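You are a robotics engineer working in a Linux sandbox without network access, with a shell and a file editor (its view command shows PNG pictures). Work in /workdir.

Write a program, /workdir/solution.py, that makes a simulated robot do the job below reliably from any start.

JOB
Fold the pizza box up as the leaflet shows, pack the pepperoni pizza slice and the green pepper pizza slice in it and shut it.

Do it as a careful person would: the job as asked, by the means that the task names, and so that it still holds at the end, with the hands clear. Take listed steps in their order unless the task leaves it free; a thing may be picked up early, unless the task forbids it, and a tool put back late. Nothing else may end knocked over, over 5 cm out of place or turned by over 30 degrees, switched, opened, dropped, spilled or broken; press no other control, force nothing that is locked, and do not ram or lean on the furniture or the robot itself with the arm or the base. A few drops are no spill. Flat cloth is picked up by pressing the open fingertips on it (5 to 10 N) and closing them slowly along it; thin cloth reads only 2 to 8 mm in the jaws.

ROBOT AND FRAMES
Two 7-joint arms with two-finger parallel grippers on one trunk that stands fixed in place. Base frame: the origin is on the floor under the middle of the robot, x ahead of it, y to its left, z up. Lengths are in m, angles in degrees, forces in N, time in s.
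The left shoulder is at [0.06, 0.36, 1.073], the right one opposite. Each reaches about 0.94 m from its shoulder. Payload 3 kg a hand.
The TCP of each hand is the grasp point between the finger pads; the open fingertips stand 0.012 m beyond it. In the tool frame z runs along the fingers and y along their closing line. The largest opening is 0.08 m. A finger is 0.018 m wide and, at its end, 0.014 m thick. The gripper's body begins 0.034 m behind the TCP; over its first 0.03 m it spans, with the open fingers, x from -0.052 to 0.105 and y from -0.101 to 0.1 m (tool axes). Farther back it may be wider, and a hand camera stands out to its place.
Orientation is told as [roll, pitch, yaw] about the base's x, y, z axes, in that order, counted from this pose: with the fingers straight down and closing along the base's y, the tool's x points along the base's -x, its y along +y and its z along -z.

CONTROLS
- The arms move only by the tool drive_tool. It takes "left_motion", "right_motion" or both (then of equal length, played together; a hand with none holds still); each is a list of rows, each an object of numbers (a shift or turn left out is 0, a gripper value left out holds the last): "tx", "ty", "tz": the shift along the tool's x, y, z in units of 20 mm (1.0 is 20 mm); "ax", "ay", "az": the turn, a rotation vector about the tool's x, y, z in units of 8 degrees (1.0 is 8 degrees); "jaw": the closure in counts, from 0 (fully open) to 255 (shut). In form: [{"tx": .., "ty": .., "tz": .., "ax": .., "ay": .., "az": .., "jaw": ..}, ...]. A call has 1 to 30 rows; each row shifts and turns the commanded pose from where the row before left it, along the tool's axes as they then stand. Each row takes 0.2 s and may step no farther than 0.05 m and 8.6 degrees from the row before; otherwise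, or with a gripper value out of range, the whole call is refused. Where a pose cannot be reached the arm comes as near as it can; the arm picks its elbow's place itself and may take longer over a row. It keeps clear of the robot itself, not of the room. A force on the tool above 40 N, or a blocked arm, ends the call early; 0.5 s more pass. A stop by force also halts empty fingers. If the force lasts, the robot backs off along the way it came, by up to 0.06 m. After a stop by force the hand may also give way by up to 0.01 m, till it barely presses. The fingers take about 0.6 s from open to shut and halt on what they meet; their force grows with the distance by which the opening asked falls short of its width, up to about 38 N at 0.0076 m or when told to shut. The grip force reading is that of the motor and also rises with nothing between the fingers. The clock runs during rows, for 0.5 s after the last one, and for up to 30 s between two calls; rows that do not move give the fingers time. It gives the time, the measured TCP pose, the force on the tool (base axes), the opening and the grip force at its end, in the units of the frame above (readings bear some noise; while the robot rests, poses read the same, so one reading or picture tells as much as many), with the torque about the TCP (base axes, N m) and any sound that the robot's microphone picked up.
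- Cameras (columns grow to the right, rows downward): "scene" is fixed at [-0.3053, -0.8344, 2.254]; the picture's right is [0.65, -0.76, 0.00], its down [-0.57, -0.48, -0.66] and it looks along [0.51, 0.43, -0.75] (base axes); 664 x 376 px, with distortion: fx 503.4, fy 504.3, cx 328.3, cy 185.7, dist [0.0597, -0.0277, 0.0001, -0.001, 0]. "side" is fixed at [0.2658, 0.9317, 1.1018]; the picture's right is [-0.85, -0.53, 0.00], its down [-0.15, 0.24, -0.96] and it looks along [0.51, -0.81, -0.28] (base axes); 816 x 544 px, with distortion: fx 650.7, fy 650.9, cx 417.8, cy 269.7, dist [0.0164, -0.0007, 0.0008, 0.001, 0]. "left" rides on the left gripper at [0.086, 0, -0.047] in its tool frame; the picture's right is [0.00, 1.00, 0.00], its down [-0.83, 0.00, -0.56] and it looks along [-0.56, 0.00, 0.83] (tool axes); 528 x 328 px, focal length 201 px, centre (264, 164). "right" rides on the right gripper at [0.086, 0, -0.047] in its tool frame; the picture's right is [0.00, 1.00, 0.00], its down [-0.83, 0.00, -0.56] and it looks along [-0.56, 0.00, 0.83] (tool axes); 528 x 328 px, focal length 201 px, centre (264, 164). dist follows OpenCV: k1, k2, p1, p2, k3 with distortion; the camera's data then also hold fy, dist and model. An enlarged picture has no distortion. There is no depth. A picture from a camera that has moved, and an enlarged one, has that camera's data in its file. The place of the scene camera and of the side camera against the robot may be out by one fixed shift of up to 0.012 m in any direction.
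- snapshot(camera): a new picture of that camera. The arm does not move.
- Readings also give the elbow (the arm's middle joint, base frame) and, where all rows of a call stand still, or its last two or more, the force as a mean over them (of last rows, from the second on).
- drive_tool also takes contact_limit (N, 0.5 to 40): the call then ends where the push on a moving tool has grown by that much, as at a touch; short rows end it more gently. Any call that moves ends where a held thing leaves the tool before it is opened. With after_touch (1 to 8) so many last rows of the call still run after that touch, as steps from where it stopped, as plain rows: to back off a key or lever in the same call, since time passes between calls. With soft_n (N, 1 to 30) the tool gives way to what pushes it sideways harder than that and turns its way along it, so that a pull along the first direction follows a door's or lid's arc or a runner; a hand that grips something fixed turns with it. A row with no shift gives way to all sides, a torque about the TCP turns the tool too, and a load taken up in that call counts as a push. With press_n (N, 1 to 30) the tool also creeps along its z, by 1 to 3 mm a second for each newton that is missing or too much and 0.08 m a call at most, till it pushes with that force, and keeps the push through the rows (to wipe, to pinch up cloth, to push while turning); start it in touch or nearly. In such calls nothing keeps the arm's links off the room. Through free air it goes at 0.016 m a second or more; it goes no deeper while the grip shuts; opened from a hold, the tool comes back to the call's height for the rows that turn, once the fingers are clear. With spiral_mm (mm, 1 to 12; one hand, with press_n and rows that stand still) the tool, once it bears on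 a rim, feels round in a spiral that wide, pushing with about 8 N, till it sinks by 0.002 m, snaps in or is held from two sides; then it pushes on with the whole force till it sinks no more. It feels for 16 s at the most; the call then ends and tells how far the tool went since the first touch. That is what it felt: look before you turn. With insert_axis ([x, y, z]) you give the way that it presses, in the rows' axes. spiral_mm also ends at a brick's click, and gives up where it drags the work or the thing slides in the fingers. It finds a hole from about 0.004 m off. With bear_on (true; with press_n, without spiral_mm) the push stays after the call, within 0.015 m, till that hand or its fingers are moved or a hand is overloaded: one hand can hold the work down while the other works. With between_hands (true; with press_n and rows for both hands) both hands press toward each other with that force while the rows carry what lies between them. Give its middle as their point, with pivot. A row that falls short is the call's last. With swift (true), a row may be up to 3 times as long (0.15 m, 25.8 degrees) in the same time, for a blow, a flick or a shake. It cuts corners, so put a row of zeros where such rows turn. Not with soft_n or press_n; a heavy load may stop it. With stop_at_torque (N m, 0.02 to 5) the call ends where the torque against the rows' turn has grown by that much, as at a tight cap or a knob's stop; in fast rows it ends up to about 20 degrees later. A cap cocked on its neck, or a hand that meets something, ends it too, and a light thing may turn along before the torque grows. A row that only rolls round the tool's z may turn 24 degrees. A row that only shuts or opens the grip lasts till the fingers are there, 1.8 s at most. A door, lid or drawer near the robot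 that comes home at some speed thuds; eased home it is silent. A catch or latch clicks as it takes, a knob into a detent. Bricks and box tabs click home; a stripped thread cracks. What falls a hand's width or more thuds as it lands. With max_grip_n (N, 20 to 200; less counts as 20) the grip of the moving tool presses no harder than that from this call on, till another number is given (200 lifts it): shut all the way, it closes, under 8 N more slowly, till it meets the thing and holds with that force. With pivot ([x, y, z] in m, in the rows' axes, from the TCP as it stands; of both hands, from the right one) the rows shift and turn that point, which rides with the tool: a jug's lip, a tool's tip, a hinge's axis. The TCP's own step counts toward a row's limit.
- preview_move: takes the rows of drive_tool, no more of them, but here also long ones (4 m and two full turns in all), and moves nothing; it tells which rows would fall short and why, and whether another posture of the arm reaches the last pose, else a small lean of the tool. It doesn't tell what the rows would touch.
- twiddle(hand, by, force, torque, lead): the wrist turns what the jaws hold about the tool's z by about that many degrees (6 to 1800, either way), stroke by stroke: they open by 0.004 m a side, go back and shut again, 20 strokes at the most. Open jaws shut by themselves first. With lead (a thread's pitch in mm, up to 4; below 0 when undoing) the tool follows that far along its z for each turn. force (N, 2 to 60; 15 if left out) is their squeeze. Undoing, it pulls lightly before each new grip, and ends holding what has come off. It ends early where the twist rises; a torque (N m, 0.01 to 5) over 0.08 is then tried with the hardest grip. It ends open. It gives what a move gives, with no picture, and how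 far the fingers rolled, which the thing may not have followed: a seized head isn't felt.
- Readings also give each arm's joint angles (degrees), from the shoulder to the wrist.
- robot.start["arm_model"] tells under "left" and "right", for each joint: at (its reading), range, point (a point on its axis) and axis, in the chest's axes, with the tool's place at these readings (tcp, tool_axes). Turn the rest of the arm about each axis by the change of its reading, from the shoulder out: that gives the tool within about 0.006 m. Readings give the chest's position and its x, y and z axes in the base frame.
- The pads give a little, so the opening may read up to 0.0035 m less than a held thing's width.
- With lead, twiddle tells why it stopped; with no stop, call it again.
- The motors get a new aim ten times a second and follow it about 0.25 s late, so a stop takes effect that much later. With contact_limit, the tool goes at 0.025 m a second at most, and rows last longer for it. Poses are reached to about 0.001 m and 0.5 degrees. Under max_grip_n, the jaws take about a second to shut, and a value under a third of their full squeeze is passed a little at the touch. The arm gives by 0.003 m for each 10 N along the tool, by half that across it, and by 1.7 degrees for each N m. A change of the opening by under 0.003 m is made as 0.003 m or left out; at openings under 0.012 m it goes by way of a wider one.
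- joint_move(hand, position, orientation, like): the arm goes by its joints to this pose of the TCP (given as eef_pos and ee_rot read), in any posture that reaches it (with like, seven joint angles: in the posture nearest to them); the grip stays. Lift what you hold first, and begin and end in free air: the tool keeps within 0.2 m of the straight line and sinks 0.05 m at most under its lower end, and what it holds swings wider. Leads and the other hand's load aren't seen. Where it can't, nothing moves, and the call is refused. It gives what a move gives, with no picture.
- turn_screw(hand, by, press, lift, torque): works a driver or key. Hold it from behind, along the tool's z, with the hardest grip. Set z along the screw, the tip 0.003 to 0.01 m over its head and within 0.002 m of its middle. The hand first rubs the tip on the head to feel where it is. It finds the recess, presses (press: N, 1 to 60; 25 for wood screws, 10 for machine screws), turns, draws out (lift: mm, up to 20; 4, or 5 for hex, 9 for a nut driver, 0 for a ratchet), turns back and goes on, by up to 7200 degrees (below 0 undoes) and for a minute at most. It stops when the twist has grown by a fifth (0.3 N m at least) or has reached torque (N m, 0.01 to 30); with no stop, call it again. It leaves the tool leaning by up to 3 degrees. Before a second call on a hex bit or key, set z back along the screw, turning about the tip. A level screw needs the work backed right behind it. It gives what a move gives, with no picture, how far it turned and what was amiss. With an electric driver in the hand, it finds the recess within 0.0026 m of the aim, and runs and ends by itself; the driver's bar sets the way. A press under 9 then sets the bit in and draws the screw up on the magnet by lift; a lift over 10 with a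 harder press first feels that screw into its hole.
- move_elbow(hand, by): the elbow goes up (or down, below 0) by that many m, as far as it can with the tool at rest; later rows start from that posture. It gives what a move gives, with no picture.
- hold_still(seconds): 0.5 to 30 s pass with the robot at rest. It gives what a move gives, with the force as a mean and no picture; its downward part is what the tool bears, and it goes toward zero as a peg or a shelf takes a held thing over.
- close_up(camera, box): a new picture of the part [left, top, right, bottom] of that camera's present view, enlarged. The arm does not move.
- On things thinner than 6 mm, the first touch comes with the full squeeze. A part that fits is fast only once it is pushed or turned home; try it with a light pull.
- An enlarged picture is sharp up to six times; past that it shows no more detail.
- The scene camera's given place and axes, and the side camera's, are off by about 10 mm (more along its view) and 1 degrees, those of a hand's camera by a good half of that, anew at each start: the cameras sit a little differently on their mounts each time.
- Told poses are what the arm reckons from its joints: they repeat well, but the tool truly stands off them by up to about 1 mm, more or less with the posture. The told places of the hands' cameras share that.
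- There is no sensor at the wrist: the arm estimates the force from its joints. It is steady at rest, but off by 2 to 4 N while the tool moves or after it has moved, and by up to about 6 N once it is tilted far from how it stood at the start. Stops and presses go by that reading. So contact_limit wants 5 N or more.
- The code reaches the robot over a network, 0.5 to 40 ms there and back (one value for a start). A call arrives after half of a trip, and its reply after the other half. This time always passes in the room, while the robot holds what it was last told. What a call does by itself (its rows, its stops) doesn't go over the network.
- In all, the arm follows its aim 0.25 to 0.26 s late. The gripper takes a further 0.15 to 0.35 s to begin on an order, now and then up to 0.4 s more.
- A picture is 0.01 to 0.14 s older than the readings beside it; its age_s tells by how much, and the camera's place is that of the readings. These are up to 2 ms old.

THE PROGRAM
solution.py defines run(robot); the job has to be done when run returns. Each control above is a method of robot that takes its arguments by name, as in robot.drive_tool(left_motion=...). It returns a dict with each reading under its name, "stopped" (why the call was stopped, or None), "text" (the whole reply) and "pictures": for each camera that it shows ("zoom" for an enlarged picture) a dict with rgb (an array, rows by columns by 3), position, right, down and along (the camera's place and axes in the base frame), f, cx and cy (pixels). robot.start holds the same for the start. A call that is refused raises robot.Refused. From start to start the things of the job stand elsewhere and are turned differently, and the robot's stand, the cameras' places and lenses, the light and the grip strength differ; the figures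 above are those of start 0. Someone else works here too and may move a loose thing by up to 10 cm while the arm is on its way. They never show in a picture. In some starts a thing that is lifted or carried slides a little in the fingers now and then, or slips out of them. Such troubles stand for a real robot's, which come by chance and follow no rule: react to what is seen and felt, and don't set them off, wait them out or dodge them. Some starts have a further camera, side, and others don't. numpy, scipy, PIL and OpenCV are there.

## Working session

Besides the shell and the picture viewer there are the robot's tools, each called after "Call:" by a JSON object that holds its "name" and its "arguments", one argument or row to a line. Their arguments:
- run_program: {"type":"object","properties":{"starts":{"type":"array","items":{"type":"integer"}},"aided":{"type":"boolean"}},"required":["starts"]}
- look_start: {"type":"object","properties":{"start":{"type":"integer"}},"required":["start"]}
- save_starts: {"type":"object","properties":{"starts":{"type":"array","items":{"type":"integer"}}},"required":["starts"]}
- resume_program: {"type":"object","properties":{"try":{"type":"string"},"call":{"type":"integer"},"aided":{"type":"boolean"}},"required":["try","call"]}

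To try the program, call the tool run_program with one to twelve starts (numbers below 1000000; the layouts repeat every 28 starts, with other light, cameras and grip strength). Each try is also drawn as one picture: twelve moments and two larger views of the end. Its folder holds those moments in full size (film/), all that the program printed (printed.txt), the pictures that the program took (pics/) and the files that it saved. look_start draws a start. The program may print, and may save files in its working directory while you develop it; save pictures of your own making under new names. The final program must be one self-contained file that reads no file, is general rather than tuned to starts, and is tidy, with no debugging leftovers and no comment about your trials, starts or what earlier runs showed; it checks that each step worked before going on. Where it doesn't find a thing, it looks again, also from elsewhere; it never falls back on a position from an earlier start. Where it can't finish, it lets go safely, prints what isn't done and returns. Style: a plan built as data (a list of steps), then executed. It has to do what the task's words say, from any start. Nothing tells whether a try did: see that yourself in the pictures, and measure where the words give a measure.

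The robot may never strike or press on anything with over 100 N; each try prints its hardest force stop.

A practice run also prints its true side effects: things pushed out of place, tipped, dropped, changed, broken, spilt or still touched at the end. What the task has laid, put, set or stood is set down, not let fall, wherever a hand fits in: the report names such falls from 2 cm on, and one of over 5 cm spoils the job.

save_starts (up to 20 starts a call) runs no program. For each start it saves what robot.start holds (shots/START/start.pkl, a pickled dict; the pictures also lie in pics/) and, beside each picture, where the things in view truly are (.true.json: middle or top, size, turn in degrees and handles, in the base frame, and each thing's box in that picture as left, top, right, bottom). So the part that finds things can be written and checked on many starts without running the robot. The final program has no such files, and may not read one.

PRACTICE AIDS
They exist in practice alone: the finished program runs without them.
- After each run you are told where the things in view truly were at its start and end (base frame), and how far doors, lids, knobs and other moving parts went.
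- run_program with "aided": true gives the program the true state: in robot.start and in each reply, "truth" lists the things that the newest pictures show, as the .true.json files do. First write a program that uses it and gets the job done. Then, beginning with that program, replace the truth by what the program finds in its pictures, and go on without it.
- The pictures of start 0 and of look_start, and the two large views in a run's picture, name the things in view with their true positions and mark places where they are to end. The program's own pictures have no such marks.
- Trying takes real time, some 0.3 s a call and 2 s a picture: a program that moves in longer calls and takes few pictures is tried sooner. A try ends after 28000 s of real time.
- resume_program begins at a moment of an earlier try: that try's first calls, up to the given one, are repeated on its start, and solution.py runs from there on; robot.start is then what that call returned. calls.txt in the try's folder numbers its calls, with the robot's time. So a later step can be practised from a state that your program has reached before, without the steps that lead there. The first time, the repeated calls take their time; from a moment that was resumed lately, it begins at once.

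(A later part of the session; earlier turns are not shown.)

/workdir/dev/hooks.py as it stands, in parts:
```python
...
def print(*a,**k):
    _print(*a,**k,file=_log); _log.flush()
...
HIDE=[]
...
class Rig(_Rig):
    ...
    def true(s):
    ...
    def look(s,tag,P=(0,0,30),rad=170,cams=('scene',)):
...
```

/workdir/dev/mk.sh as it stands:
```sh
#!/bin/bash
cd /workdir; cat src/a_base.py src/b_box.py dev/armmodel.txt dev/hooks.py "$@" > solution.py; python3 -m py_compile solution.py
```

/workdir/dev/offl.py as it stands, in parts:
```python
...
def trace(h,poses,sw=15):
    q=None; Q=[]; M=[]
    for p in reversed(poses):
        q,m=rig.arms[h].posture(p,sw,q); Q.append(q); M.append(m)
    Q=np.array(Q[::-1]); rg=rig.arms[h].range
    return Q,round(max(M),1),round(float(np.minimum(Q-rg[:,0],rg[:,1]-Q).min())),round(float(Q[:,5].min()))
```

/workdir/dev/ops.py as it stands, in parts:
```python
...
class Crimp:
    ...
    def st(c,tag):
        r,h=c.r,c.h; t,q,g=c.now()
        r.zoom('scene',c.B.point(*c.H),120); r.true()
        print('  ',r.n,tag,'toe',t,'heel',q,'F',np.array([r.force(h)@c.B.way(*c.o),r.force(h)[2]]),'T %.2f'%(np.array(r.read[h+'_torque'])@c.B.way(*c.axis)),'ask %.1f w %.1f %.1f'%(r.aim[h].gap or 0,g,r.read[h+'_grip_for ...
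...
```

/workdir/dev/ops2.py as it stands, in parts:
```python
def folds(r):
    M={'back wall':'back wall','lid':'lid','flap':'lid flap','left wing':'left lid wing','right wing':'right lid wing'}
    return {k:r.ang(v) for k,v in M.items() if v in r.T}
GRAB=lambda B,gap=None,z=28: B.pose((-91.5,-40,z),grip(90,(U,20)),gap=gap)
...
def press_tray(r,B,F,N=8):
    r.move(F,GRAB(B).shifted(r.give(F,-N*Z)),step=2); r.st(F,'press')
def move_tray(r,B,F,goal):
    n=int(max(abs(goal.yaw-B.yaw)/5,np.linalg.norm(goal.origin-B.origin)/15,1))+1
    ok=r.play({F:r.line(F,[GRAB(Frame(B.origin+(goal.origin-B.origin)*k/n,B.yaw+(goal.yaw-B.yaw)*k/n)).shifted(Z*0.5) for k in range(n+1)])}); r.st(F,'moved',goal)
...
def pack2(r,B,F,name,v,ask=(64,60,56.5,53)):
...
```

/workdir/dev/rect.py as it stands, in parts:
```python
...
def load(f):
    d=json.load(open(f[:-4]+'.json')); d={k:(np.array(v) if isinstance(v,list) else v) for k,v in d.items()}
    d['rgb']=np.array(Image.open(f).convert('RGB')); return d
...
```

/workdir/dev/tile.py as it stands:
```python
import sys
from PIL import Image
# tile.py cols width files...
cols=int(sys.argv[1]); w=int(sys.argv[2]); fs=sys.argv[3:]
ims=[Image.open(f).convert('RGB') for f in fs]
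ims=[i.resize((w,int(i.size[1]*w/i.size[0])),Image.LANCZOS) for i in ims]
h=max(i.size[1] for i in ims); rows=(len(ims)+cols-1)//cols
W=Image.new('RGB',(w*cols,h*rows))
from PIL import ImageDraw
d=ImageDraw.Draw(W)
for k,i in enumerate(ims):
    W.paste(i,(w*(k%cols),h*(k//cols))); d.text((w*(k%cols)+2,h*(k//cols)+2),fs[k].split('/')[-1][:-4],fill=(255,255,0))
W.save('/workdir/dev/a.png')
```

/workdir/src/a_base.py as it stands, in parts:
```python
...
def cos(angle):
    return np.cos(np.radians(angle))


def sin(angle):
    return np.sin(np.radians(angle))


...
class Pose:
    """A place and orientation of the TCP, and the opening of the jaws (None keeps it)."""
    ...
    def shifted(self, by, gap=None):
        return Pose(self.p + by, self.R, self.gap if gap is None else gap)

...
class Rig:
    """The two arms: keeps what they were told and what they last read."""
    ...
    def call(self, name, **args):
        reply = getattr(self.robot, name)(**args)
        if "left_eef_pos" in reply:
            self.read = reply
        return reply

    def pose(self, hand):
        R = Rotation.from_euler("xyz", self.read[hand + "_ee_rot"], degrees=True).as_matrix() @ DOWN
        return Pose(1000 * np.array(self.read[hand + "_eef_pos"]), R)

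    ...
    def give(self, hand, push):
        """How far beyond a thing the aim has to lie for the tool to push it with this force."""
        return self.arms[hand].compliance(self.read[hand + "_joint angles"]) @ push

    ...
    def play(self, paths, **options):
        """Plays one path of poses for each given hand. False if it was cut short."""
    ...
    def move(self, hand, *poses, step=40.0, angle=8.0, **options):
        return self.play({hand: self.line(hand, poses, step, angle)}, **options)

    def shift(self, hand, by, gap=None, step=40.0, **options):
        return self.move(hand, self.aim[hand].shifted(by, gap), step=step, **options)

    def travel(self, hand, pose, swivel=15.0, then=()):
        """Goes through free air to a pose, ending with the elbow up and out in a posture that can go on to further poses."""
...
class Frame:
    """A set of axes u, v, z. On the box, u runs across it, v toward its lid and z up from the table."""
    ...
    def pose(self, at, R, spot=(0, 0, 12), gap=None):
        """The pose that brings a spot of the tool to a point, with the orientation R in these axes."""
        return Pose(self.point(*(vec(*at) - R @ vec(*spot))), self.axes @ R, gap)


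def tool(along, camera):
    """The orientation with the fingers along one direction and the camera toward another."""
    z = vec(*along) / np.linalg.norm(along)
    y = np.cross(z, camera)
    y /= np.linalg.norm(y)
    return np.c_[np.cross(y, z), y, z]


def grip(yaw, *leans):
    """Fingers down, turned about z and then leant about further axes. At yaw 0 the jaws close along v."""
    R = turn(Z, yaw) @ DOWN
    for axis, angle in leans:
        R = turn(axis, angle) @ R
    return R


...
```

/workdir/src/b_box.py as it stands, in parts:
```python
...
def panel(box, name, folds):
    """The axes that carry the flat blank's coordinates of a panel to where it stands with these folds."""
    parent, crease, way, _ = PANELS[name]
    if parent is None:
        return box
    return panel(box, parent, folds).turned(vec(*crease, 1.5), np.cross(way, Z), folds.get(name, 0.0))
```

```bash
cd /workdir; ls dev/*.png pics start0/pics; ls runs | tail -5; ls runs/052_start1; cat runs/052_start1/log.txt | tail -40; python3 -c "
import json;d=json.load(open('shots/1/pics/000_scene.true.json'));
for t in (d if isinstance(d,list) else d.get('things',d)): print(t)"
```

```text
dev/a.png
dev/b.png

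pics:

start0/pics:
000_left.json
000_left.png
000_right.json
000_right.png
000_scene.json
000_scene.png
000_side.json
000_side.png
048_start1
049_start1
050_start1
051_start1
052_start1
calls.txt
film
film.png
log.txt
pics
printed.txt
rec.pkl
solution.py
v01_s.png
v02_held.png
v03_tilt.png
v04_tilt.png
v05_under.png
v06_up.png
v07_rest.png
v08_moved.png
v09_over.png
v10_rest.png
LOOK 2 s [639.6  86.2] -2.6 t 0 0.741 
  9 pinch r tip [-91.8 -40.4  28.2] err [-0.3 -0.4  0.2] F [ 1.5  2.9 -1.3] w 2.7 20.7 cl (405, 465)
LOOK 10 held [640.4  86.2] -2.6 t 0 0.742 
  13 tilt r tip [-91.9 -47.   39. ] err [-0.4  0.1 -0.4] F [ 1.   3.5 -1.8] w 2.7 21.6 cl (429, 414)
LOOK 16 tilt [641.   84.2] -2.5 t 12 0.761 bwall=-3
[0.656, 0.427, 0.816]
  19 press r tip [-92.2 -38.5  28.2] err [1.2 0.  4.7] F [-0.2  1.3  6.5] w 2.7 21.4 cl (378, 353)
LOOK 20 under [641.6  85.8] -2.6 t 0 0.742 bwall=5 lid=5
  21 up l tip [ -0.9  87.  253.1] err [0.2 0.1 0.6] F [-1.4  1.6 -1.5] w 49.9 0.0 cl (172, 135)
LOOK 23 up [641.4  85.8] -2.6 t 0 0.742 bwall=83 lid=14 lidflap=2
LOOK 26 rest [641.4  86.2] -2.6 t 0 0.742 bwall=34 lid=4
  27 moved r tip [-91.8 -40.2  28.8] err [-0.3 -0.2  0.3] F [ 0.9 -0.1 -0.8] w 2.7 21.0 cl (336, 302)
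  28 press r tip [-93.2  -9.8  27.7] err [1.3 0.2 4.2] F [1.  0.9 6.1] w 2.7 21.0 cl (338, 303)
LOOK 29 moved [621.2 149. ] 19.7 t 0 0.741 bwall=34 lid=4
  34 pinch l tip [102.8 213.1 158.3] err [-0.5  0.4  0.8] F [-0.  -1.5  0.7] w 0.0 15.9 cl (372, 254)
  35 30 l tip [100.9 205.1 163.3] err [ 0.  -0.2  0.7] F [ 0.8 -0.4 -0.6] w 0.0 16.9 cl (319, 222)
  35  r tip [-92.2 -39.6  27.6] err [ 1.3 -0.3  4.1] F [1.5 1.2 5.7] w 2.7 20.9 cl (319, 222)
  36 60 l tip [ 94.4 200.4 166.7] err [0.1 0.6 0.3] F [ 0.9 -0.2 -1.4] w 0.0 16.7 cl (266, 216)
  36  r tip [-92.2 -39.6  27.6] err [ 1.3 -0.3  4.1] F [0.9 0.2 6.9] w 2.7 21.3 cl (266, 216)
  37 97 l tip [ 82.7 198.2 168.3] err [-0.4  0.3  0.6] F [-0.1  0.8  0. ] w 0.0 16.5 cl (213, 222)
  37  r tip [-92.2 -39.6  27.6] err [ 1.3 -0.3  4.1] F [2.6 0.4 4.6] w 2.7 21.1 cl (213, 222)
LOOK 39 over [621.  149.6] 20.1 t 0 0.741 bwall=34 lid=4
LOOK 43 rest [621.  149.6] 20.1 t 0 0.741 bwall=34 lid=4
  48 pinch l tip [-106.   211.8  157.7] err [-0.4  0.1  0.2] F [-2.1  0.9 -0.1] w 0.0 15.9 cl (231, 162)
  49 30 l tip [-102.9  204.3  163.5] err [0.2 0.  0.9] F [-1.3  0.3 -0.9] w 0.0 15.8 cl (181, 165)
  49  r tip [-92.4 -39.8  27.2] err [ 1.3 -0.4  3.7] F [1.9 0.  4.7] w 2.7 21.2 cl (181, 165)
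  50 60 l tip [-96.9 198.8 167.5] err [-0.3 -0.2  1.1] F [-0.6  0.3 -0.6] w 0.0 15.8 cl (172, 177)
  50  r tip [-92.4 -39.8  27.2] err [ 1.3 -0.4  3.7] F [0.7 0.1 5.4] w 2.7 21.1 cl (172, 177)
SHORT 51 left hand out of reach, approached as far as the arm can: row 3 (row 3: joint 5, 6, 7 at its end (1 is at the shoulder); short by 0.002 m and 6.0 degrees)
{'name': 'pizza box', 'centre': [0.642, 0.087, 0.741], 'size': [0.183, 0.193, 0.003], 'yaw': -3.0, 'tilt': 0, 'foot_top_z': [0.74, 0.743], 'box': [287, 195, 389, 260]}
{'name': 'pepperoni pizza slice', 'centre': [0.618, -0.292, 0.761], 'size': [0.054, 0.13, 0.018], 'yaw': -115.0, 'tilt': 0, 'foot_top_z': [0.752, 0.77], 'box': [395, 146, 435, 173]}
{'name': 'pizza box inside', 'top': [0.642, 0.088, 0.743], 'size': [0.156, 0.156], 'yaw': -3.0}
{'name': 'green pepper pizza slice', 'centre': [0.759, -0.367, 0.761], 'size': [0.054, 0.13, 0.018], 'yaw': -120.0, 'tilt': 0, 'foot_top_z': [0.752, 0.77], 'box': [370, 124, 404, 148]}
{'name': 'pizza box left back ear', 'centre': [0.532, 0.212, 0.741], 'handles': [[0.543, 0.232, 0.741]], 'moves': 'turns', 'axis': [1.0, -0.05, 0.0], 'pivot': [0.53, 0.185, 0.741], 'now': 0.0, 'shut_open': [90.0, 0.0], 'box': [332, 259, 361, 280]}
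{'name': 'pizza box back wall', 'centre': [0.648, 0.207, 0.741], 'moves': 'turns', 'axis': [1.0, -0.05, 0.0], 'pivot': [0.647, 0.183, 0.741], 'now': -0.0, 'shut_open': [90.0, 0.0], 'box': [273, 229, 344, 272]}
{'name': 'pizza box left side', 'centre': [0.526, 0.092, 0.741], 'moves': 'turns', 'axis': [0.05, 1.0, 0.0], 'pivot': [0.551, 0.091, 0.741], 'now': 0.0, 'shut_open': [90.0, 0.0], 'box': [345, 220, 404, 268]}
{'name': 'pizza box left lid wing', 'centre': [0.548, 0.331, 0.741], 'handles': [[0.535, 0.342, 0.741]], 'moves': 'turns', 'axis': [0.05, 1.0, 0.0], 'pivot': [0.566, 0.327, 0.741], 'now': 0.0, 'shut_open': [90.0, 0.0], 'box': [279, 272, 333, 323]}
{'name': 'pizza box lid', 'centre': [0.653, 0.323, 0.741], 'moves': 'turns', 'axis': [1.0, -0.05, 0.0], 'pivot': [0.649, 0.231, 0.741], 'now': 0.0, 'shut_open': [90.0, 0.0], 'box': [218, 239, 331, 321]}
{'name': 'pizza box right back ear', 'centre': [0.763, 0.201, 0.741], 'handles': [[0.76, 0.222, 0.741]], 'moves': 'turns', 'axis': [1.0, -0.05, 0.0], 'pivot': [0.763, 0.174, 0.741], 'now': 0.0, 'shut_open': [90.0, 0.0], 'box': [262, 221, 286, 239]}
{'name': 'pizza box right side', 'centre': [0.757, 0.081, 0.741], 'moves': 'turns', 'axis': [-0.05, -1.0, 0.0], 'pivot': [0.733, 0.082, 0.741], 'now': 0.0, 'shut_open': [90.0, 0.0], 'box': [273, 189, 332, 229]}
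{'name': 'pizza box left front ear', 'centre': [0.521, -0.03, 0.741], 'handles': [[0.529, -0.053, 0.741]], 'moves': 'turns', 'axis': [-1.0, 0.05, 0.0], 'pivot': [0.521, -0.001, 0.741], 'now': -0.0, 'shut_open': [90.0, 0.0], 'box': [389, 210, 412, 227]}
{'name': 'serving board', 'centre': [0.688, -0.329, 0.746], 'size': [0.1, 0.33, 0.012], 'yaw': -118.0, 'tilt': 0, 'foot_top_z': [0.74, 0.752], 'box': [365, 126, 443, 182]}
{'name': 'pizza box front wall', 'centre': [0.636, -0.034, 0.741], 'moves': 'turns', 'axis': [-1.0, 0.05, 0.0], 'pivot': [0.637, -0.01, 0.741], 'now': -0.0, 'shut_open': [90.0, 0.0], 'box': [333, 187, 399, 220]}
{'name': 'pizza box wall top', 'centre': [0.635, -0.061, 0.741], 'moves': 'turns', 'axis': [-1.0, 0.05, 0.0], 'pivot': [0.635, -0.058, 0.741], 'now': -0.0, 'shut_open': [90.0, 0.0], 'box': [344, 187, 398, 211]}
{'name': 'pizza box right lid wing', 'centre': [0.759, 0.321, 0.741], 'handles': [[0.773, 0.331, 0.741]], 'moves': 'turns', 'axis': [-0.05, -1.0, 0.0], 'pivot': [0.74, 0.318, 0.741], 'now': 0.0, 'shut_open': [90.0, 0.0], 'box': [214, 239, 272, 280]}
```

View /workdir/start0/pics/000_scene.png

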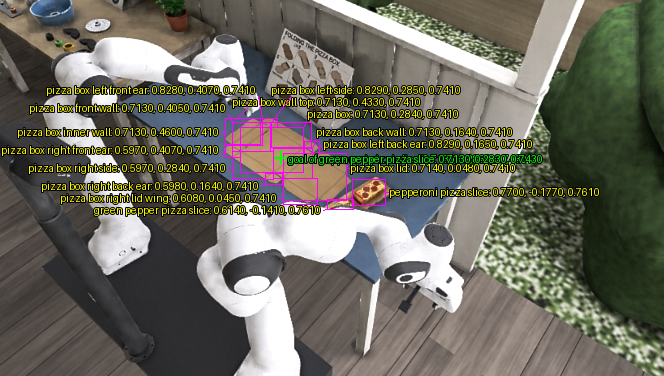

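```bash
cd /workdir; ls runs/00[1-4]*/ | head -60; ls runs/001*/pics runs/002*/pics
```

```text
runs/003_start1/:
calls.txt
film
film.png
pics
printed.txt
solution.py

runs/004_start1/:
calls.txt
film
film.png
pics
printed.txt
solution.pyls: cannot access 'runs/001*/pics': No such file or directory
ls: cannot access 'runs/002*/pics': No such file or directory
```

```bash
cd /workdir; ls runs/ | head; ls runs/001* runs/002*; for i in 003 004 005; do ls runs/${i}_*/pics; done; grep -l -i leaflet dev/*.py runs/*/solution.py | head
```

```text
003_start1
004_start1
005_start1
006_start1
007_start1
008_start1
009_start1
010_start1
011_start1
012_start1
000_left.json
000_left.png
000_right.json
000_right.png
000_scene.json
000_scene.png
000_side.json
000_side.png
001_zoom.json
001_zoom.png
002_zoom.json
002_zoom.png
003_zoom.json
003_zoom.png
000_left.json
000_left.png
000_right.json
000_right.png
000_scene.json
000_scene.png
000_side.json
000_side.png
003_left.json
003_left.png
004_zoom.json
004_zoom.png
006_left.json
006_left.png
007_zoom.json
007_zoom.png
010_left.json
010_left.png
011_zoom.json
011_zoom.png
013_side.json
013_side.png
015_zoom.json
015_zoom.png
017_zoom.json
017_zoom.png
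020_zoom.json
020_zoom.png
000_left.json
000_left.png
000_right.json
000_right.png
000_scene.json
000_scene.png
000_side.json
000_side.png
015_zoom.json
015_zoom.png
018_zoom.json
018_zoom.png
020_zoom.json
020_zoom.png
022_zoom.json
022_zoom.png
024_zoom.json
024_zoom.png
027_zoom.json
027_zoom.png
029_zoom.json
029_zoom.png
032_zoom.json
032_zoom.pngls: cannot access 'runs/001*': No such file or directory
ls: cannot access 'runs/002*': No such file or directory
```

View /workdir/runs/003_start1/pics/001_zoom.png

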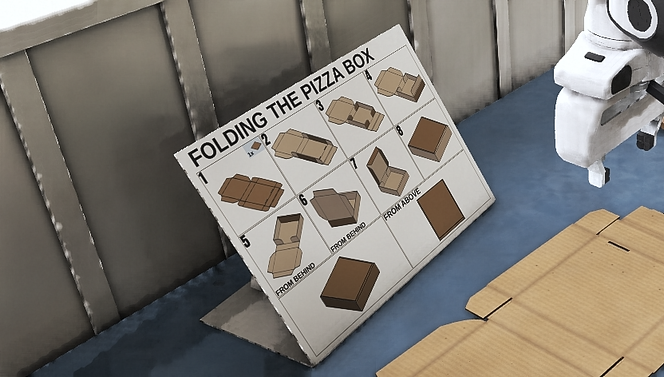

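```bash
cd /workdir; cat runs/003_start1/solution.py; for f in runs/003_start1/pics/*zoom.png; do python3 -c "
from PIL import Image;print(Image.open('$f').size)"; done
```

```text
import numpy as np, pickle
from PIL import Image
def run(robot):
    r=robot.close_up(camera="scene",box=[90,70,290,270])
    print(r['text']); print({k:v for k,v in r.items() if k not in('text','pictures')})
    r=robot.close_up(camera="scene",box=[110,100,210,200])
    r=robot.close_up(camera="scene",box=[180,90,280,190])
    print(robot.start['truth'])
    r=robot.joint_move(hand='left',position=[0.70,0.2,1.1],orientation=[0,34,0])
    print(r['text'])
    r=robot.snapshot(camera='left')
    print(r['pictures']['left']['along'],r['pictures']['left']['position'])
    r=robot.close_up(camera="left",box=[100,60,428,268])
    print(r['pictures']['zoom']['rgb'].shape, {k:v for k,v in r['pictures']['zoom'].items() if k!='rgb'})
    r=robot.drive_tool(left_motion=[{'jaw':255}])
    print(r['text'],r['pictures'].keys())
    print(dir(robot))
(664, 377)
(664, 377)
(664, 377)
```

```bash
cd /workdir; cat > /tmp/s1.py <<'E'
exec(open('/workdir/dev/offl.py').read())
exec(open('/workdir/dev/ops2.py').read())
def P(B,name,f,a,at,R): return panel(B,name,{**f,name:a}).pose((*at,1.5),R,gap=4)
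back=lambda p,d: p.shifted(-p.R[:,2]*d)
for th in (80,):
  for xy in ((640,140),(700,140),(680,220)):
    B=Frame((*xy,740),th)
    f0={'back wall':34,'lid':4}; f={'back wall':45,'lid':5}
    print(th,xy)
    for h,s,n in(('left',1,'right wing'),('right',-1,'left wing')):
      for tau in (45,70,90):
        for cam in (1,-1):
          R=tool(-(cos(tau)*V+s*sin(tau)*U),cam*(V*sin(tau)-s*cos(tau)*U))
          ps=[back(P(B,n,f0,0,(s*108,285),R),60)]+[P(B,n,f,a,(s*108,285),R) for a in (0,25,50,75,100)]
          Q,m,mg,j6=trace(h,ps)
          if m<1 and mg>6: print('  ',n,tau,cam,m,mg,j6,np.abs(np.diff(Q,axis=0)).max().round(),Q[0].round(),Q[-1].round())
    for tau in (0,25,45,60):
        for cam in (1,-1):
          R=tool(-(cos(tau)*V+sin(tau)*U),cam*(V*sin(tau)-cos(tau)*U))
          ps=[back(P(B,'flap',f0,0,(40,349),R),60)]+[P(B,'flap',f0,a,(40,349),R) for a in (0,25,50,75,95,113)]
          Q,m,mg,j6=trace('left',ps)
          if m<1 and mg>6: print('   flap',tau,cam,m,mg,j6,np.abs(np.diff(Q,axis=0)).max().round(),Q[0].round(),Q[-1].round())
E
time python3 /tmp/s1.py
```

```text
80 (640, 140)
   right wing 45 1 0.0 7 34 31.0 [ 48. -15. -74. 167.  79.  51. -40.] [ 54.  -6. -39. 151. -16.  41.  11.]
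   right wing 70 1 0.0 26 65 21.0 [-67.  22.  36. 148.  56.  74. -35.] [-35.  15.  53. 131. -17.  73.  14.]
   right wing 90 1 0.0 40 86 17.0 [-52.  37.  23. 130.  45.  91. -32.] [-13.  27.  32. 114. -14.  95.  14.]
   left wing 70 1 0.0 7 28 56.0 [ -7.  19.  47. 157. 157.  64. -63.] [23. 35. 27. 97.  5. 76. 50.]
   left wing 90 1 0.0 24 53 37.0 [ -1.  30.  29. 150. 124.  77. -57.] [25. 46. 21. 82. 17. 94. 46.]
80 (700, 140)
   right wing 45 1 0.0 16 36 31.0 [-95.  11.  75. 158.  84.  54. -39.] [-34.   6.  48. 140. -16.  43.   9.]
   right wing 70 1 0.0 35 67 22.0 [-58.  27.  31. 139.  59.  74. -31.] [-21.  22.  39. 118. -19.  77.  13.]
   right wing 90 1 0.0 50 89 18.0 [-46.  42.  21. 120.  48.  93. -28.] [ -7.  34.  26. 100. -15. 100.  12.]
   left wing 70 1 0.0 14 29 53.0 [ -6.  22.  42. 149. 150.  59. -60.] [24. 42. 23. 83.  3. 83. 48.]
   left wing 90 1 0.0 32 54 36.0 [ -2.  33.  27. 142. 120.  74. -52.] [ 26.  56.  18.  62.  15. 104.  46.]
   flap 60 1 0.0 12 52 95.0 [ -5.  -2. -15. 162.  78.  75. -35.] [-30.  30.  26. 124.  39.  89.  93.]
80 (680, 220)
   right wing 45 1 0.0 19 39 41.0 [-104.   14.   69.  155.   67.   57.  -36.] [ 18.  -1. -13. 147. -12.  39.  -3.]
   right wing 70 1 0.0 38 72 19.0 [-66.  29.  29. 134.  48.  80. -29.] [-37.  17.  46. 126. -22.  74.   7.]
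   right wing 90 1 0.0 53 95 17.0 [-54.  44.  20. 115.  40.  99. -27.] [-18.  29.  30. 109. -20.  97.   7.]
   left wing 90 1 0.0 25 49 54.0 [ 11.  35.  26. 137. 132.  72. -53.] [ 37.  73.  16.  31.  19. 115.  55.]
   flap 60 1 0.0 13 59 46.0 [-125.   15.   87.  159.   56.   69.  -30.] [ -2.  27. -13. 123.  42. 102.  80.]
real	0m14.708s
user	0m14.721s
sys	0m0.092s
```

```bash
cd /workdir; cat >> dev/ops2.py <<'E'
back=lambda p,d,gap=None: p.shifted(-p.R[:,2]*d,gap)
def grasp_panel(r,B,h,name,at,R,f,top):
    P=lambda a,gap=None: panel(B,name,{**f,name:a}).pose((*at,1.5),R,gap=gap)
    r.travel(h,back(P(0,70),60),then=[P(top/2),P(top)]); r.move(h,P(0),step=15); r.move(h,P(0,0)); r.call('hold_still',seconds=0.8); r.st(h,'pinch')
    return P
def bend(r,h,P,top,wait=8,rest=0.58,other=None):
    for a,b in ((0,30),(30,60),(60,top)):
        r.move(h,*[P(x) for x in np.linspace(a,b,7)[1:]]); r.st(h,b)
        if other: r.st(other,'')
    r.call('hold_still',seconds=wait); r.look('over',(0,200,110),180)
    r.play({h:[P(a) for a in np.linspace(top,rest*top,7)[1:]]})
def release(r,h,d=60):
    r.shift(h,0*Z,30); r.move(h,back(r.aim[h],d),step=20)
E
cat > dev/e23.py <<'E'
HIDE[:]=["ear","front wall","inner","top","side"]
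def run(robot):
    r=Rig(robot); r.B=G=Frame((620,150,740),20); B=r.look('s',(0,150,80),230); K,F='left','right'
    r.aim[F]=GRAB(G).shifted(r.give(F,-8*Z))
    f={'back wall':34,'lid':4}
    P=grasp_panel(r,G,K,'flap',(5,349),tool(-(cos(20)*V+sin(20)*U),U),f,113); bend(r,K,P,113,other=F); release(r,K); r.look('rest',(0,200,110),180)
    r.travel(K,Pose((480,520,1050),grip(0)))
    G2=Frame((670,150,740),80); move_tray(r,G,F,G2); r.shift(F,0*Z,30); r.shift(F,Z*80); B=r.look('moved',(0,100,90),230)
    f=folds(r); print(f)
    PK=grasp_panel(r,B,K,'right wing',(108,285),tool(-U,V),f,100)
    PF=grasp_panel(r,B,F,'left wing',(-108,285),tool(U,V),f,100)
    bend(r,K,PK,100,rest=0.3,other=F)
    bend(r,F,PF,100,other=K)
    release(r,F); release(r,K); r.look('rest',(0,200,110),180)
E
dev/mk.sh dev/ops.py dev/ops2.py dev/e23.py
```

```text
(no output)
```

Call:
{"name": "resume_program", "arguments": {
  "try": "runs/052_start1",
  "call": 245,
  "aided": true
}}

```text
start 1: the program ran to its end; ended at 428 s after 18 calls; force stops 0; side effects: pizza box left side is still touched; picture: runs/053_start1/film.png
truly, at the start (base frame, m): pizza box middle [0.642, 0.087, 0.741], turned -3.0 degrees; pepperoni pizza slice middle [0.618, -0.292, 0.761], turned -115.0 degrees; pizza box inside top [0.642, 0.088, 0.743], turned -3.0 degrees; green pepper pizza slice middle [0.759, -0.367, 0.761], turned -120.0 degrees; pizza box left back ear middle [0.532, 0.212, 0.741], turned to 0.0 degrees (shut 90.0, open 0.0); pizza box back wall middle [0.648, 0.207, 0.741], turned to -0.0 degrees (shut 90.0, open 0.0); pizza box left side middle [0.526, 0.092, 0.741], turned to 0.0 degrees (shut 90.0, open 0.0); pizza box left lid wing middle [0.548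, 0.331, 0.741], turned to 0.0 degrees (shut 90.0, open 0.0); pizza box lid middle [0.653, 0.323, 0.741], turned to 0.0 degrees (shut 90.0, open 0.0); pizza box right back ear middle [0.763, 0.201, 0.741], turned to 0.0 degrees (shut 90.0, open 0.0); pizza box right side middle [0.757, 0.081, 0.741], turned to 0.0 degrees (shut 90.0, open 0.0); pizza box left front ear middle [0.521, -0.03, 0.741], turned to -0.0 degrees (shut 90.0, open 0.0); serving board middle [0.688, -0.329, 0.746], turned -118.0 degrees; pizza box front wall middle [0.636, -0.034, 0.741], turned to -0.0 degrees (shut 90.0, open 0.0); pizza box wall top middle [0.635, -0.061, 0.741], turned to -0.0 degrees (shut 90.0, open 0.0); pizza box right lid wing middle [0.759, 0.321, 0.741], turned to 0.0 degrees (shut 90.0, open 0.0)
truly, at the end (base frame, m): pizza box middle [0.667, 0.149, 0.742], turned 76.0 degrees; pepperoni pizza slice middle [0.618, -0.292, 0.761], turned -115.0 degrees; pizza box inside top [0.665, 0.15, 0.744], turned 76.0 degrees; green pepper pizza slice middle [0.759, -0.367, 0.761], turned -120.0 degrees; pizza box left side middle [0.645, 0.06, 0.767], turned to 89.6 degrees (shut 90.0, open 0.0); pizza box inner wall middle [0.754, 0.128, 0.768], turned to 99.1 degrees (shut 90.0, open 0.0); pizza box wall top middle [0.758, 0.127, 0.792], turned to 79.9 degrees (shut 90.0, open 0.0); pizza box front wall middle [0.761, 0.127, 0.767], turned to 89.5 degrees (shut 90.0, open 0.0); pizza box left back ear middle [0.559, 0.109, 0.766], turned to 85.0 degrees (shut 90.0, open 0.0); pizza box right front ear middle [0.773, 0.188, 0.767], turned to 89.6 degrees (shut 90.0, open 0.0); pizza box back wall middle [0.554, 0.177, 0.755], turned to 33.3 degrees (shut 90.0, open 0.0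); pizza box right side middle [0.689, 0.239, 0.766], turned to 88.7 degrees (shut 90.0, open 0.0); pizza box right back ear middle [0.59, 0.235, 0.766], turned to 85.7 degrees (shut 90.0, open 0.0); pizza box left lid wing middle [0.435, 0.097, 0.824], turned to 0.0 degrees (shut 90.0, open 0.0); pizza box lid middle [0.462, 0.199, 0.822], turned to 3.5 degrees (shut 90.0, open 0.0); pizza box right lid wing middle [0.485, 0.303, 0.824], turned to 0.0 degrees (shut 90.0, open 0.0)
truly, parts that move: pizza box left back ear turns from 90 (shut) to 0 (open) degrees: 0 at the start, 0 to 89.1 on the way, 85 at the end; pizza box back wall turns from 90 (shut) to 0 (open) degrees: -0 at the start, -3.1 to 82.9 on the way, 33.3 at the end; pizza box left side turns from 90 (shut) to 0 (open) degrees: 0 at the start, 0 to 90 on the way, 89.6 at the end; pizza box left lid wing turns from 90 (shut) to 0 (open) degrees: 0 at the start, 0 to 0 on the way, 0 at the end; pizza box lid turns from 90 (shut) to 0 (open) degrees: 0 at the start, -2.1 to 16.7 on the way, 3.5 at the end; pizza box right back ear turns from 90 (shut) to 0 (open) degrees: 0 at the start, 0 to 89 on the way, 85.7 at the end; pizza box right side turns from 90 (shut) to 0 (open) degrees: 0 at the start, 0 to 88.7 on the way, 88.7 at the end; pizza box left front ear turns from 90 (shut) to 0 (open) degrees: -0 at the start, -0 to -0 on the way, -0 at the end
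```

```bash
cd /workdir; cat runs/053_start1/log.txt; python3 dev/tile.py 2 600 runs/053_start1/v0*.png
```

```text
LOOK 2 s [621.2 149. ] 19.7 t 0 0.741 bwall=34 lid=4
  7 pinch l tip [  2.5 298.8 154.5] err [-0.3 -0.1  0.3] F [-0.5 -0.5 -0.6] w 2.7 20.5 cl (411, 311)
  8 30 l tip [  2.6 290.4 161. ] err [-0.4  0.4  0.2] F [-1.1 -1.3 -0.5] w 2.7 21.5 cl (344, 273)
  8  r tip [-92.1 -39.5  27.8] err [ 1.3 -0.2  4.3] F [1.1 0.9 6.8] w 2.7 20.9 cl (344, 273)
  9 60 l tip [  2.9 279.8 162.2] err [-0.1  0.8  0. ] F [-0.7 -1.  -1. ] w 2.7 21.7 cl (259, 215)
  9  r tip [-92.2 -39.2  27.7] err [1.2 0.2 4.2] F [2.1 2.5 6.2] w 2.7 20.7 cl (259, 215)
  10 113 l tip [  2.6 263.8 151.9] err [-0.4  0.4  0.5] F [-2.5 -5.3  0.8] w 2.7 21.2 cl (109, 125)
  10  r tip [-92.  -38.7  27.8] err [1.4 0.6 4.3] F [3.6 4.6 5.2] w 2.7 21.0 cl (109, 125)
LOOK 12 over [621. 151.] 19.9 t 0 0.742 bwall=33 lid=5 lidflap=112
LOOK 16 rest [621. 150.] 19.9 t 0 0.741 bwall=34 lid=4 lidflap=66
SHORT 18 right hand out of reach, approached as far as the arm can: row 14 (row 14: the arm is stretched; short by 0.01 m and 3.0 degrees)
```

View /workdir/dev/a.png

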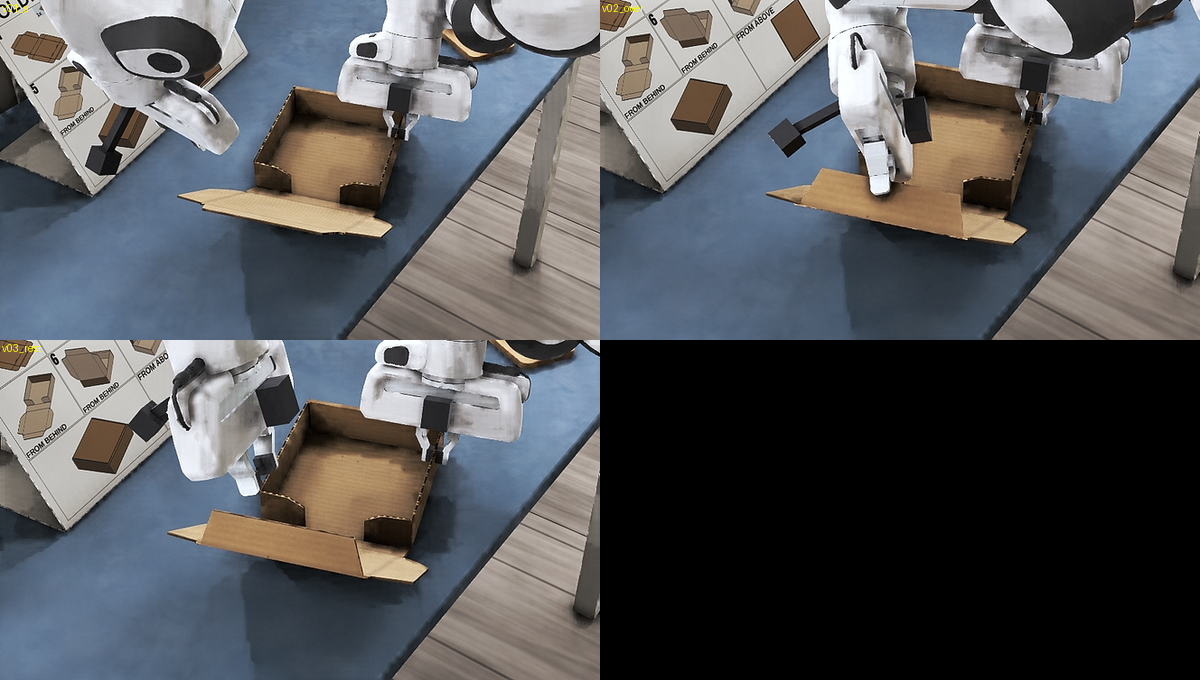

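```bash
cd /workdir; tail -5 runs/053_start1/calls.txt | cut -c1-150; cat > dev/e23.py <<'E'
HIDE[:]=["ear","front wall","inner","top","side"]
def run(robot):
    r=Rig(robot); r.B=G=Frame((620,150,740),20); K,F='left','right'
    r.aim[F]=GRAB(G).shifted(r.give(F,-8*Z))
    G2=Frame((645,120,740),80); move_tray(r,G,F,G2); r.shift(F,0*Z,30); r.shift(F,Z*80); r.B=G2; B=r.look('moved',(0,100,90),230)
    f=folds(r); print(f)
    PK=grasp_panel(r,B,K,'right wing',(108,285),tool(-U,V),f,100)
    PF=grasp_panel(r,B,F,'left wing',(-108,285),tool(U,V),f,100)
    bend(r,K,PK,100,rest=0.3,other=F)
    bend(r,F,PF,100,other=K)
    release(r,F); release(r,K); r.look('rest',(0,200,110),180)
E
dev/mk.sh dev/ops.py dev/ops2.py dev/e23.py
```

```text
259 418.8 s drive_tool
260 420.1 s drive_tool
261 420.2 s close_up
262 424.3 s joint_move
263 427.9 s drive_tool
```

Call:
{"name": "resume_program", "arguments": {
  "try": "runs/053_start1",
  "call": 262,
  "aided": true
}}

```text
start 1: the program crashed; ended at 462 s after 21 calls; force stops 0; side effects: pizza box right dust is still touched; pizza box left dust is still touched; picture: runs/054_start1/film.png
truly, at the start (base frame, m): pizza box middle [0.642, 0.087, 0.741], turned -3.0 degrees; pepperoni pizza slice middle [0.618, -0.292, 0.761], turned -115.0 degrees; pizza box inside top [0.642, 0.088, 0.743], turned -3.0 degrees; green pepper pizza slice middle [0.759, -0.367, 0.761], turned -120.0 degrees; pizza box left back ear middle [0.532, 0.212, 0.741], turned to 0.0 degrees (shut 90.0, open 0.0); pizza box back wall middle [0.648, 0.207, 0.741], turned to -0.0 degrees (shut 90.0, open 0.0); pizza box left side middle [0.526, 0.092, 0.741], turned to 0.0 degrees (shut 90.0, open 0.0); pizza box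 left lid wing middle [0.548, 0.331, 0.741], turned to 0.0 degrees (shut 90.0, open 0.0); pizza box lid middle [0.653, 0.323, 0.741], turned to 0.0 degrees (shut 90.0, open 0.0); pizza box right back ear middle [0.763, 0.201, 0.741], turned to 0.0 degrees (shut 90.0, open 0.0); pizza box right side middle [0.757, 0.081, 0.741], turned to 0.0 degrees (shut 90.0, open 0.0); pizza box left front ear middle [0.521, -0.03, 0.741], turned to -0.0 degrees (shut 90.0, open 0.0); serving board middle [0.688, -0.329, 0.746], turned -118.0 degrees; pizza box front wall middle [0.636, -0.034, 0.741], turned to -0.0 degrees (shut 90.0, open 0.0); pizza box wall top middle [0.635, -0.061, 0.741], turned to -0.0 degrees (shut 90.0, open 0.0); pizza box right lid wing middle [0.759, 0.321, 0.741], turned to 0.0 degrees (shut 90.0, open 0.0)
truly, at the end (base frame, m): pizza box middle [0.625, 0.086, 0.749], turned 73.0 degrees; pepperoni pizza slice middle [0.618, -0.292, 0.761], turned -115.0 degrees; pizza box inside top [0.624, 0.087, 0.75], turned 73.0 degrees; green pepper pizza slice middle [0.759, -0.367, 0.761], turned -120.0 degrees; pizza box left lid wing middle [0.394, 0.052, 0.842], turned to 0.2 degrees (shut 90.0, open 0.0); pizza box right lid wing middle [0.459, 0.231, 0.841], turned to 98.9 degrees (shut 90.0, open 0.0); pizza box lid flap middle [0.364, 0.177, 0.906], turned to 65.4 degrees (shut 90.0, open 0.0); pizza box lid middle [0.427, 0.152, 0.831], turned to 4.2 degrees (shut 90.0, open 0.0); pizza box left back ear middle [0.516, 0.054, 0.778], turned to 85.0 degrees (shut 90.0, open 0.0); pizza box right back ear middle [0.553, 0.178, 0.768], turned to 85.6 degrees (shut 90.0, open 0.0); pizza box back wall middle [0.514, 0.121, 0.762], turned to 33.6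 degrees (shut 90.0, open 0.0); pizza box left side middle [0.6, 0.001, 0.78], turned to 89.6 degrees (shut 90.0, open 0.0); pizza box right side middle [0.652, 0.176, 0.766], turned to 88.7 degrees (shut 90.0, open 0.0); pizza box wall top middle [0.716, 0.064, 0.797], turned to 80.0 degrees (shut 90.0, open 0.0); pizza box inner wall middle [0.712, 0.063, 0.774], turned to 99.1 degrees (shut 90.0, open 0.0); pizza box front wall middle [0.719, 0.061, 0.773], turned to 89.5 degrees (shut 90.0, open 0.0)
truly, parts that move: pizza box left back ear turns from 90 (shut) to 0 (open) degrees: 0 at the start, 0 to 85.1 on the way, 85 at the end; pizza box back wall turns from 90 (shut) to 0 (open) degrees: -0 at the start, -0 to 35.9 on the way, 33.6 at the end; pizza box left side turns from 90 (shut) to 0 (open) degrees: 0 at the start, 0 to 89.8 on the way, 89.6 at the end; pizza box left lid wing turns from 90 (shut) to 0 (open) degrees: 0 at the start, -1.1 to 0.8 on the way, 0.2 at the end; pizza box lid turns from 90 (shut) to 0 (open) degrees: 0 at the start, 0 to 5.3 on the way, 4.2 at the end; pizza box right back ear turns from 90 (shut) to 0 (open) degrees: 0 at the start, 0 to 85.8 on the way, 85.6 at the end; pizza box right side turns from 90 (shut) to 0 (open) degrees: 0 at the start, 0 to 88.7 on the way, 88.7 at the end; pizza box left front ear turns from 90 (shut) to 0 (open) degrees: -0 at the start, -0 to -0 on the way, -0 at the end
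Traceback (most recent call last):
  File "solution.py", line 754, in run
    bend(r,K,PK,100,rest=0.3,other=F)
    ~~~~^^^^^^^^^^^^^^^^^^^^^^^^^^^^^
  File "solution.py", line 743, in bend
    r.play({h:[P(a) for a in np.linspace(top,rest*top,7)[1:]]})
    ~~~~~~^^^^^^^^^^^^^^^^^^^^^^^^^^^^^^^^^^^^^^^^^^^^^^^^^^^^^
  File "solution.py", line 355, in play
    ok=_Rig.play(s,paths,**o)
  File "solution.py", line 161, in play
    reply = self.call("drive_tool", **{h + "_motion": self.rows(h, part) for h, part in parts.items()}, **options)
  File "solution.py", line 334, in call
    try: r=_Rig.call(s,name,**a)
           ~~~~~~~~~^^^^^^^^^^^^
  File "solution.py", line 117, in call
    reply = getattr(self.robot, name)(**args)
Refused: row 1 steps farther than a row can; nothing moved
```

```bash
cd /workdir; cat runs/054_start1/log.txt; python3 dev/tile.py 2 600 runs/054_start1/v0*.png
```

```text
  1 moved r tip [-91.9 -39.6  28.5] err [-0.4  0.4  0. ] F [ 1.6  1.6 -1.5] w 2.7 20.5 cl (421, 373)
LOOK 5 moved [645. 119.] 79.9 t 0 0.741 bwall=34 lid=3 lidflap=66
{'back wall': 33.5, 'lid': 3.4, 'flap': 65.6, 'left wing': 0.0, 'right wing': 0.0}
  10 pinch l tip [107.8 248.9 112.7] err [-0.2  0.   0.4] F [-1.   1.5 -0.9] w 2.7 21.2 cl (388, 249)
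  15 pinch r tip [-107.9  249.   111.6] err [ 0.1  0.1 -0.7] F [ 2.7 -2.6  0.9] w 2.7 20.6 cl (452, 262)
  16 30 l tip [105.9 242.  121.5] err [ 0.8 -0.5  0.7] F [-0.5  0.8  1.9] w 3.1 21.1 cl (436, 226)
  16  r tip [-108.2  249.   111.8] err [-0.2  0.2 -0.5] F [ 3.2 -3.3  1.5] w 2.7 20.8 cl (436, 226)
  17 60 l tip [ 97.7 237.2 128.3] err [ 0.2 -0.7  1.4] F [ 1.9 -0.2  2. ] w 3.9 21.0 cl (380, 165)
  17  r tip [-108.6  249.1  112.1] err [-0.6  0.2 -0.2] F [ 2.1 -3.2  1.7] w 3.1 21.1 cl (380, 165)
  18 100 l tip [ 84.1 236.2 130.4] err [ 0.8 -0.2  1.6] F [-0.1  1.   2.2] w 4.7 20.8 cl (251, 89)
  18  r tip [-108.4  248.4  111.8] err [-0.4 -0.5 -0.5] F [ 2.4 -5.3  1.8] w 2.7 20.7 cl (251, 89)
LOOK 20 over [625.2  86.4] 73.4 t 5 0.749 bwall=34 lid=4 lidflap=65 Rlidwing=99
REFUSED drive_tool row 1 steps farther than a row can; nothing moved
```

View /workdir/dev/a.png

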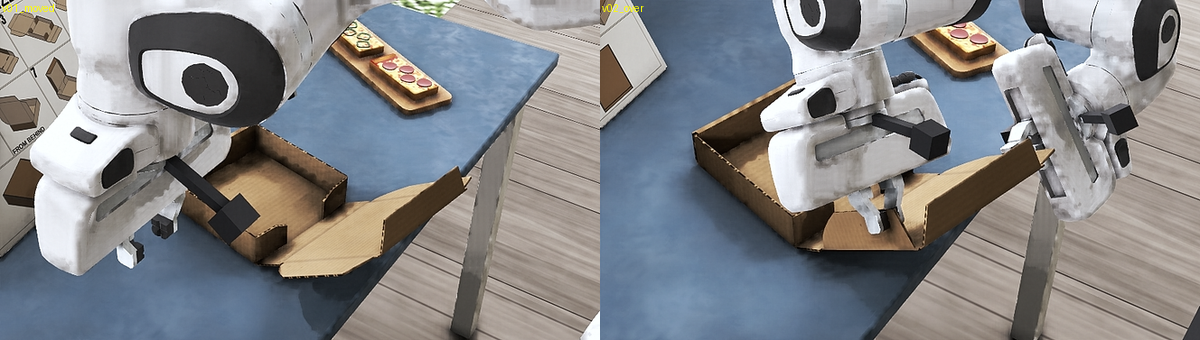

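```bash
cd /workdir; sed -i 's/    r.play({h:\[P(a) for a in np.linspace(top,rest\*top,7)\[1:\]\]})/    r.move(h,*[P(a) for a in np.linspace(top,rest*top,7)[1:]])/' dev/ops2.py; cat > dev/e23.py <<'E'
HIDE[:]=["ear","front wall","inner","top","side"]
def run(robot):
    r=Rig(robot); r.B=B=Frame((645,120,740),80); K,F='left','right'
    press_tray(r,B,F); r.look('moved',(0,100,90),230)
    f=folds(r); print(f)
    WT=lambda s,t=70: tool(-(cos(t)*V+s*sin(t)*U),V)
    P=grasp_panel(r,B,K,'right wing',(102,282),WT(1),f,100); bend(r,K,P,100,other=F); release(r,K); r.look('rest',(0,200,110),180)
    r.shift(F,0*Z,30); r.shift(F,Z*80); r.travel(F,Pose((450,-250,1000),grip(90)))
    G=lambda gap=None,z=28: B.pose((91.5,-20,z),grip(90),gap=gap)
    r.travel(K,G(30,120)); r.move(K,G(),step=15); r.shift(K,0*Z,0); r.call('hold_still',seconds=1); r.shift(K,r.give(K,-8*Z),step=2); r.st(K,'hold')
    r.look('held',(0,200,110),180); f=folds(r)
    P=grasp_panel(r,B,F,'left wing',(-102,282),WT(-1),f,100); bend(r,F,P,100,other=K); release(r,F); r.look('rest',(0,200,110),180)
    r.shift(K,0*Z,30); r.shift(K,Z*80); r.travel(K,Pose((480,520,1050),grip(0))); B=r.look('free',(0,100,90),230)
    pack2(r,B,F,'green pepper pizza slice',41)
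    pack2(r,B,F,'pepperoni pizza slice',-31)
E
dev/mk.sh dev/ops.py dev/ops2.py dev/e23.py
```

```text
(no output)
```

Call:
{"name": "resume_program", "arguments": {
  "try": "runs/054_start1",
  "call": 263,
  "aided": true
}}

```text
start 1: the program ran to its end; ended at 568 s after 91 calls; force stops 0; side effects: none; picture: runs/055_start1/film.png
truly, at the start (base frame, m): pizza box middle [0.642, 0.087, 0.741], turned -3.0 degrees; pepperoni pizza slice middle [0.618, -0.292, 0.761], turned -115.0 degrees; pizza box inside top [0.642, 0.088, 0.743], turned -3.0 degrees; green pepper pizza slice middle [0.759, -0.367, 0.761], turned -120.0 degrees; pizza box left back ear middle [0.532, 0.212, 0.741], turned to 0.0 degrees (shut 90.0, open 0.0); pizza box back wall middle [0.648, 0.207, 0.741], turned to -0.0 degrees (shut 90.0, open 0.0); pizza box left side middle [0.526, 0.092, 0.741], turned to 0.0 degrees (shut 90.0, open 0.0); pizza box left lid wing middle [0.548, 0.331, 0.741], turned to 0.0 degrees (shut 90.0, open 0.0); pizza box lid middle [0.653, 0.323, 0.741], turned to 0.0 degrees (shut 90.0, open 0.0); pizza box right back ear middle [0.763, 0.201, 0.741], turned to 0.0 degrees (shut 90.0, open 0.0); pizza box right side middle [0.757, 0.081, 0.741], turned to 0.0 degrees (shut 90.0, open 0.0); pizza box left front ear middle [0.521, -0.03, 0.741], turned to -0.0 degrees (shut 90.0, open 0.0); serving board middle [0.688, -0.329, 0.746], turned -118.0 degrees; pizza box front wall middle [0.636, -0.034, 0.741], turned to -0.0 degrees (shut 90.0, open 0.0); pizza box wall top middle [0.635, -0.061, 0.741], turned to -0.0 degrees (shut 90.0, open 0.0); pizza box right lid wing middle [0.759, 0.321, 0.741], turned to 0.0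 degrees (shut 90.0, open 0.0)
truly, at the end (base frame, m): pizza box middle [0.646, 0.121, 0.741], turned 80.0 degrees; pepperoni pizza slice middle [0.677, 0.112, 0.752], turned -10.0 degrees; pizza box inside top [0.644, 0.121, 0.743], turned 80.0 degrees; green pepper pizza slice middle [0.606, 0.127, 0.752], turned -10.0 degrees; pizza box wall top middle [0.738, 0.104, 0.79], turned to 80.0 degrees (shut 90.0, open 0.0); pizza box inner wall middle [0.734, 0.105, 0.767], turned to 99.0 degrees (shut 90.0, open 0.0); pizza box front wall middle [0.741, 0.104, 0.766], turned to 89.5 degrees (shut 90.0, open 0.0); pizza box left front ear middle [0.727, 0.043, 0.766], turned to 89.6 degrees (shut 90.0, open 0.0); pizza box left side middle [0.63, 0.03, 0.766], turned to 90.0 degrees (shut 90.0, open 0.0); pizza box right side middle [0.662, 0.211, 0.766], turned to 90.0 degrees (shut 90.0, open 0.0); pizza box left back ear middle [0.541, 0.073, 0.765], turned to 85.3 degrees (shut 90.0, open 0.0); pizza box right back ear middle [0.563, 0.201, 0.765], turned to 85.6 degrees (shut 90.0, open 0.0); pizza box back wall middle [0.531, 0.141, 0.755], turned to 33.2 degrees (shut 90.0, open 0.0); pizza box lid middle [0.439, 0.157, 0.823], turned to 3.9 degrees (shut 90.0, open 0.0); pizza box left lid wing middle [0.429, 0.06, 0.838], turned to 57.3 degrees (shut 90.0, open 0.0); pizza box right lid wing middle [0.463, 0.251, 0.838], turned to 57.3 degrees (shut 90.0, open 0.0)
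truly, parts that move: pizza box left back ear turns from 90 (shut) to 0 (open) degrees: 0 at the start, 0 to 85.4 on the way, 85.3 at the end; pizza box back wall turns from 90 (shut) to 0 (open) degrees: -0 at the start, -0 to 34.1 on the way, 33.2 at the end; pizza box left side turns from 90 (shut) to 0 (open) degrees: 0 at the start, 0 to 90.1 on the way, 90 at the end; pizza box left lid wing turns from 90 (shut) to 0 (open) degrees: 0 at the start, -0.1 to 98.9 on the way, 57.3 at the end; pizza box lid turns from 90 (shut) to 0 (open) degrees: 0 at the start, 0 to 4.5 on the way, 3.9 at the end; pizza box right back ear turns from 90 (shut) to 0 (open) degrees: 0 at the start, 0 to 85.8 on the way, 85.6 at the end; pizza box right side turns from 90 (shut) to 0 (open) degrees: 0 at the start, 0 to 90.1 on the way, 90 at the end; pizza box left front ear turns from 90 (shut) to 0 (open) degrees: -0 at the start, -0 to 89.6 on the way, 89.6 at the end
```

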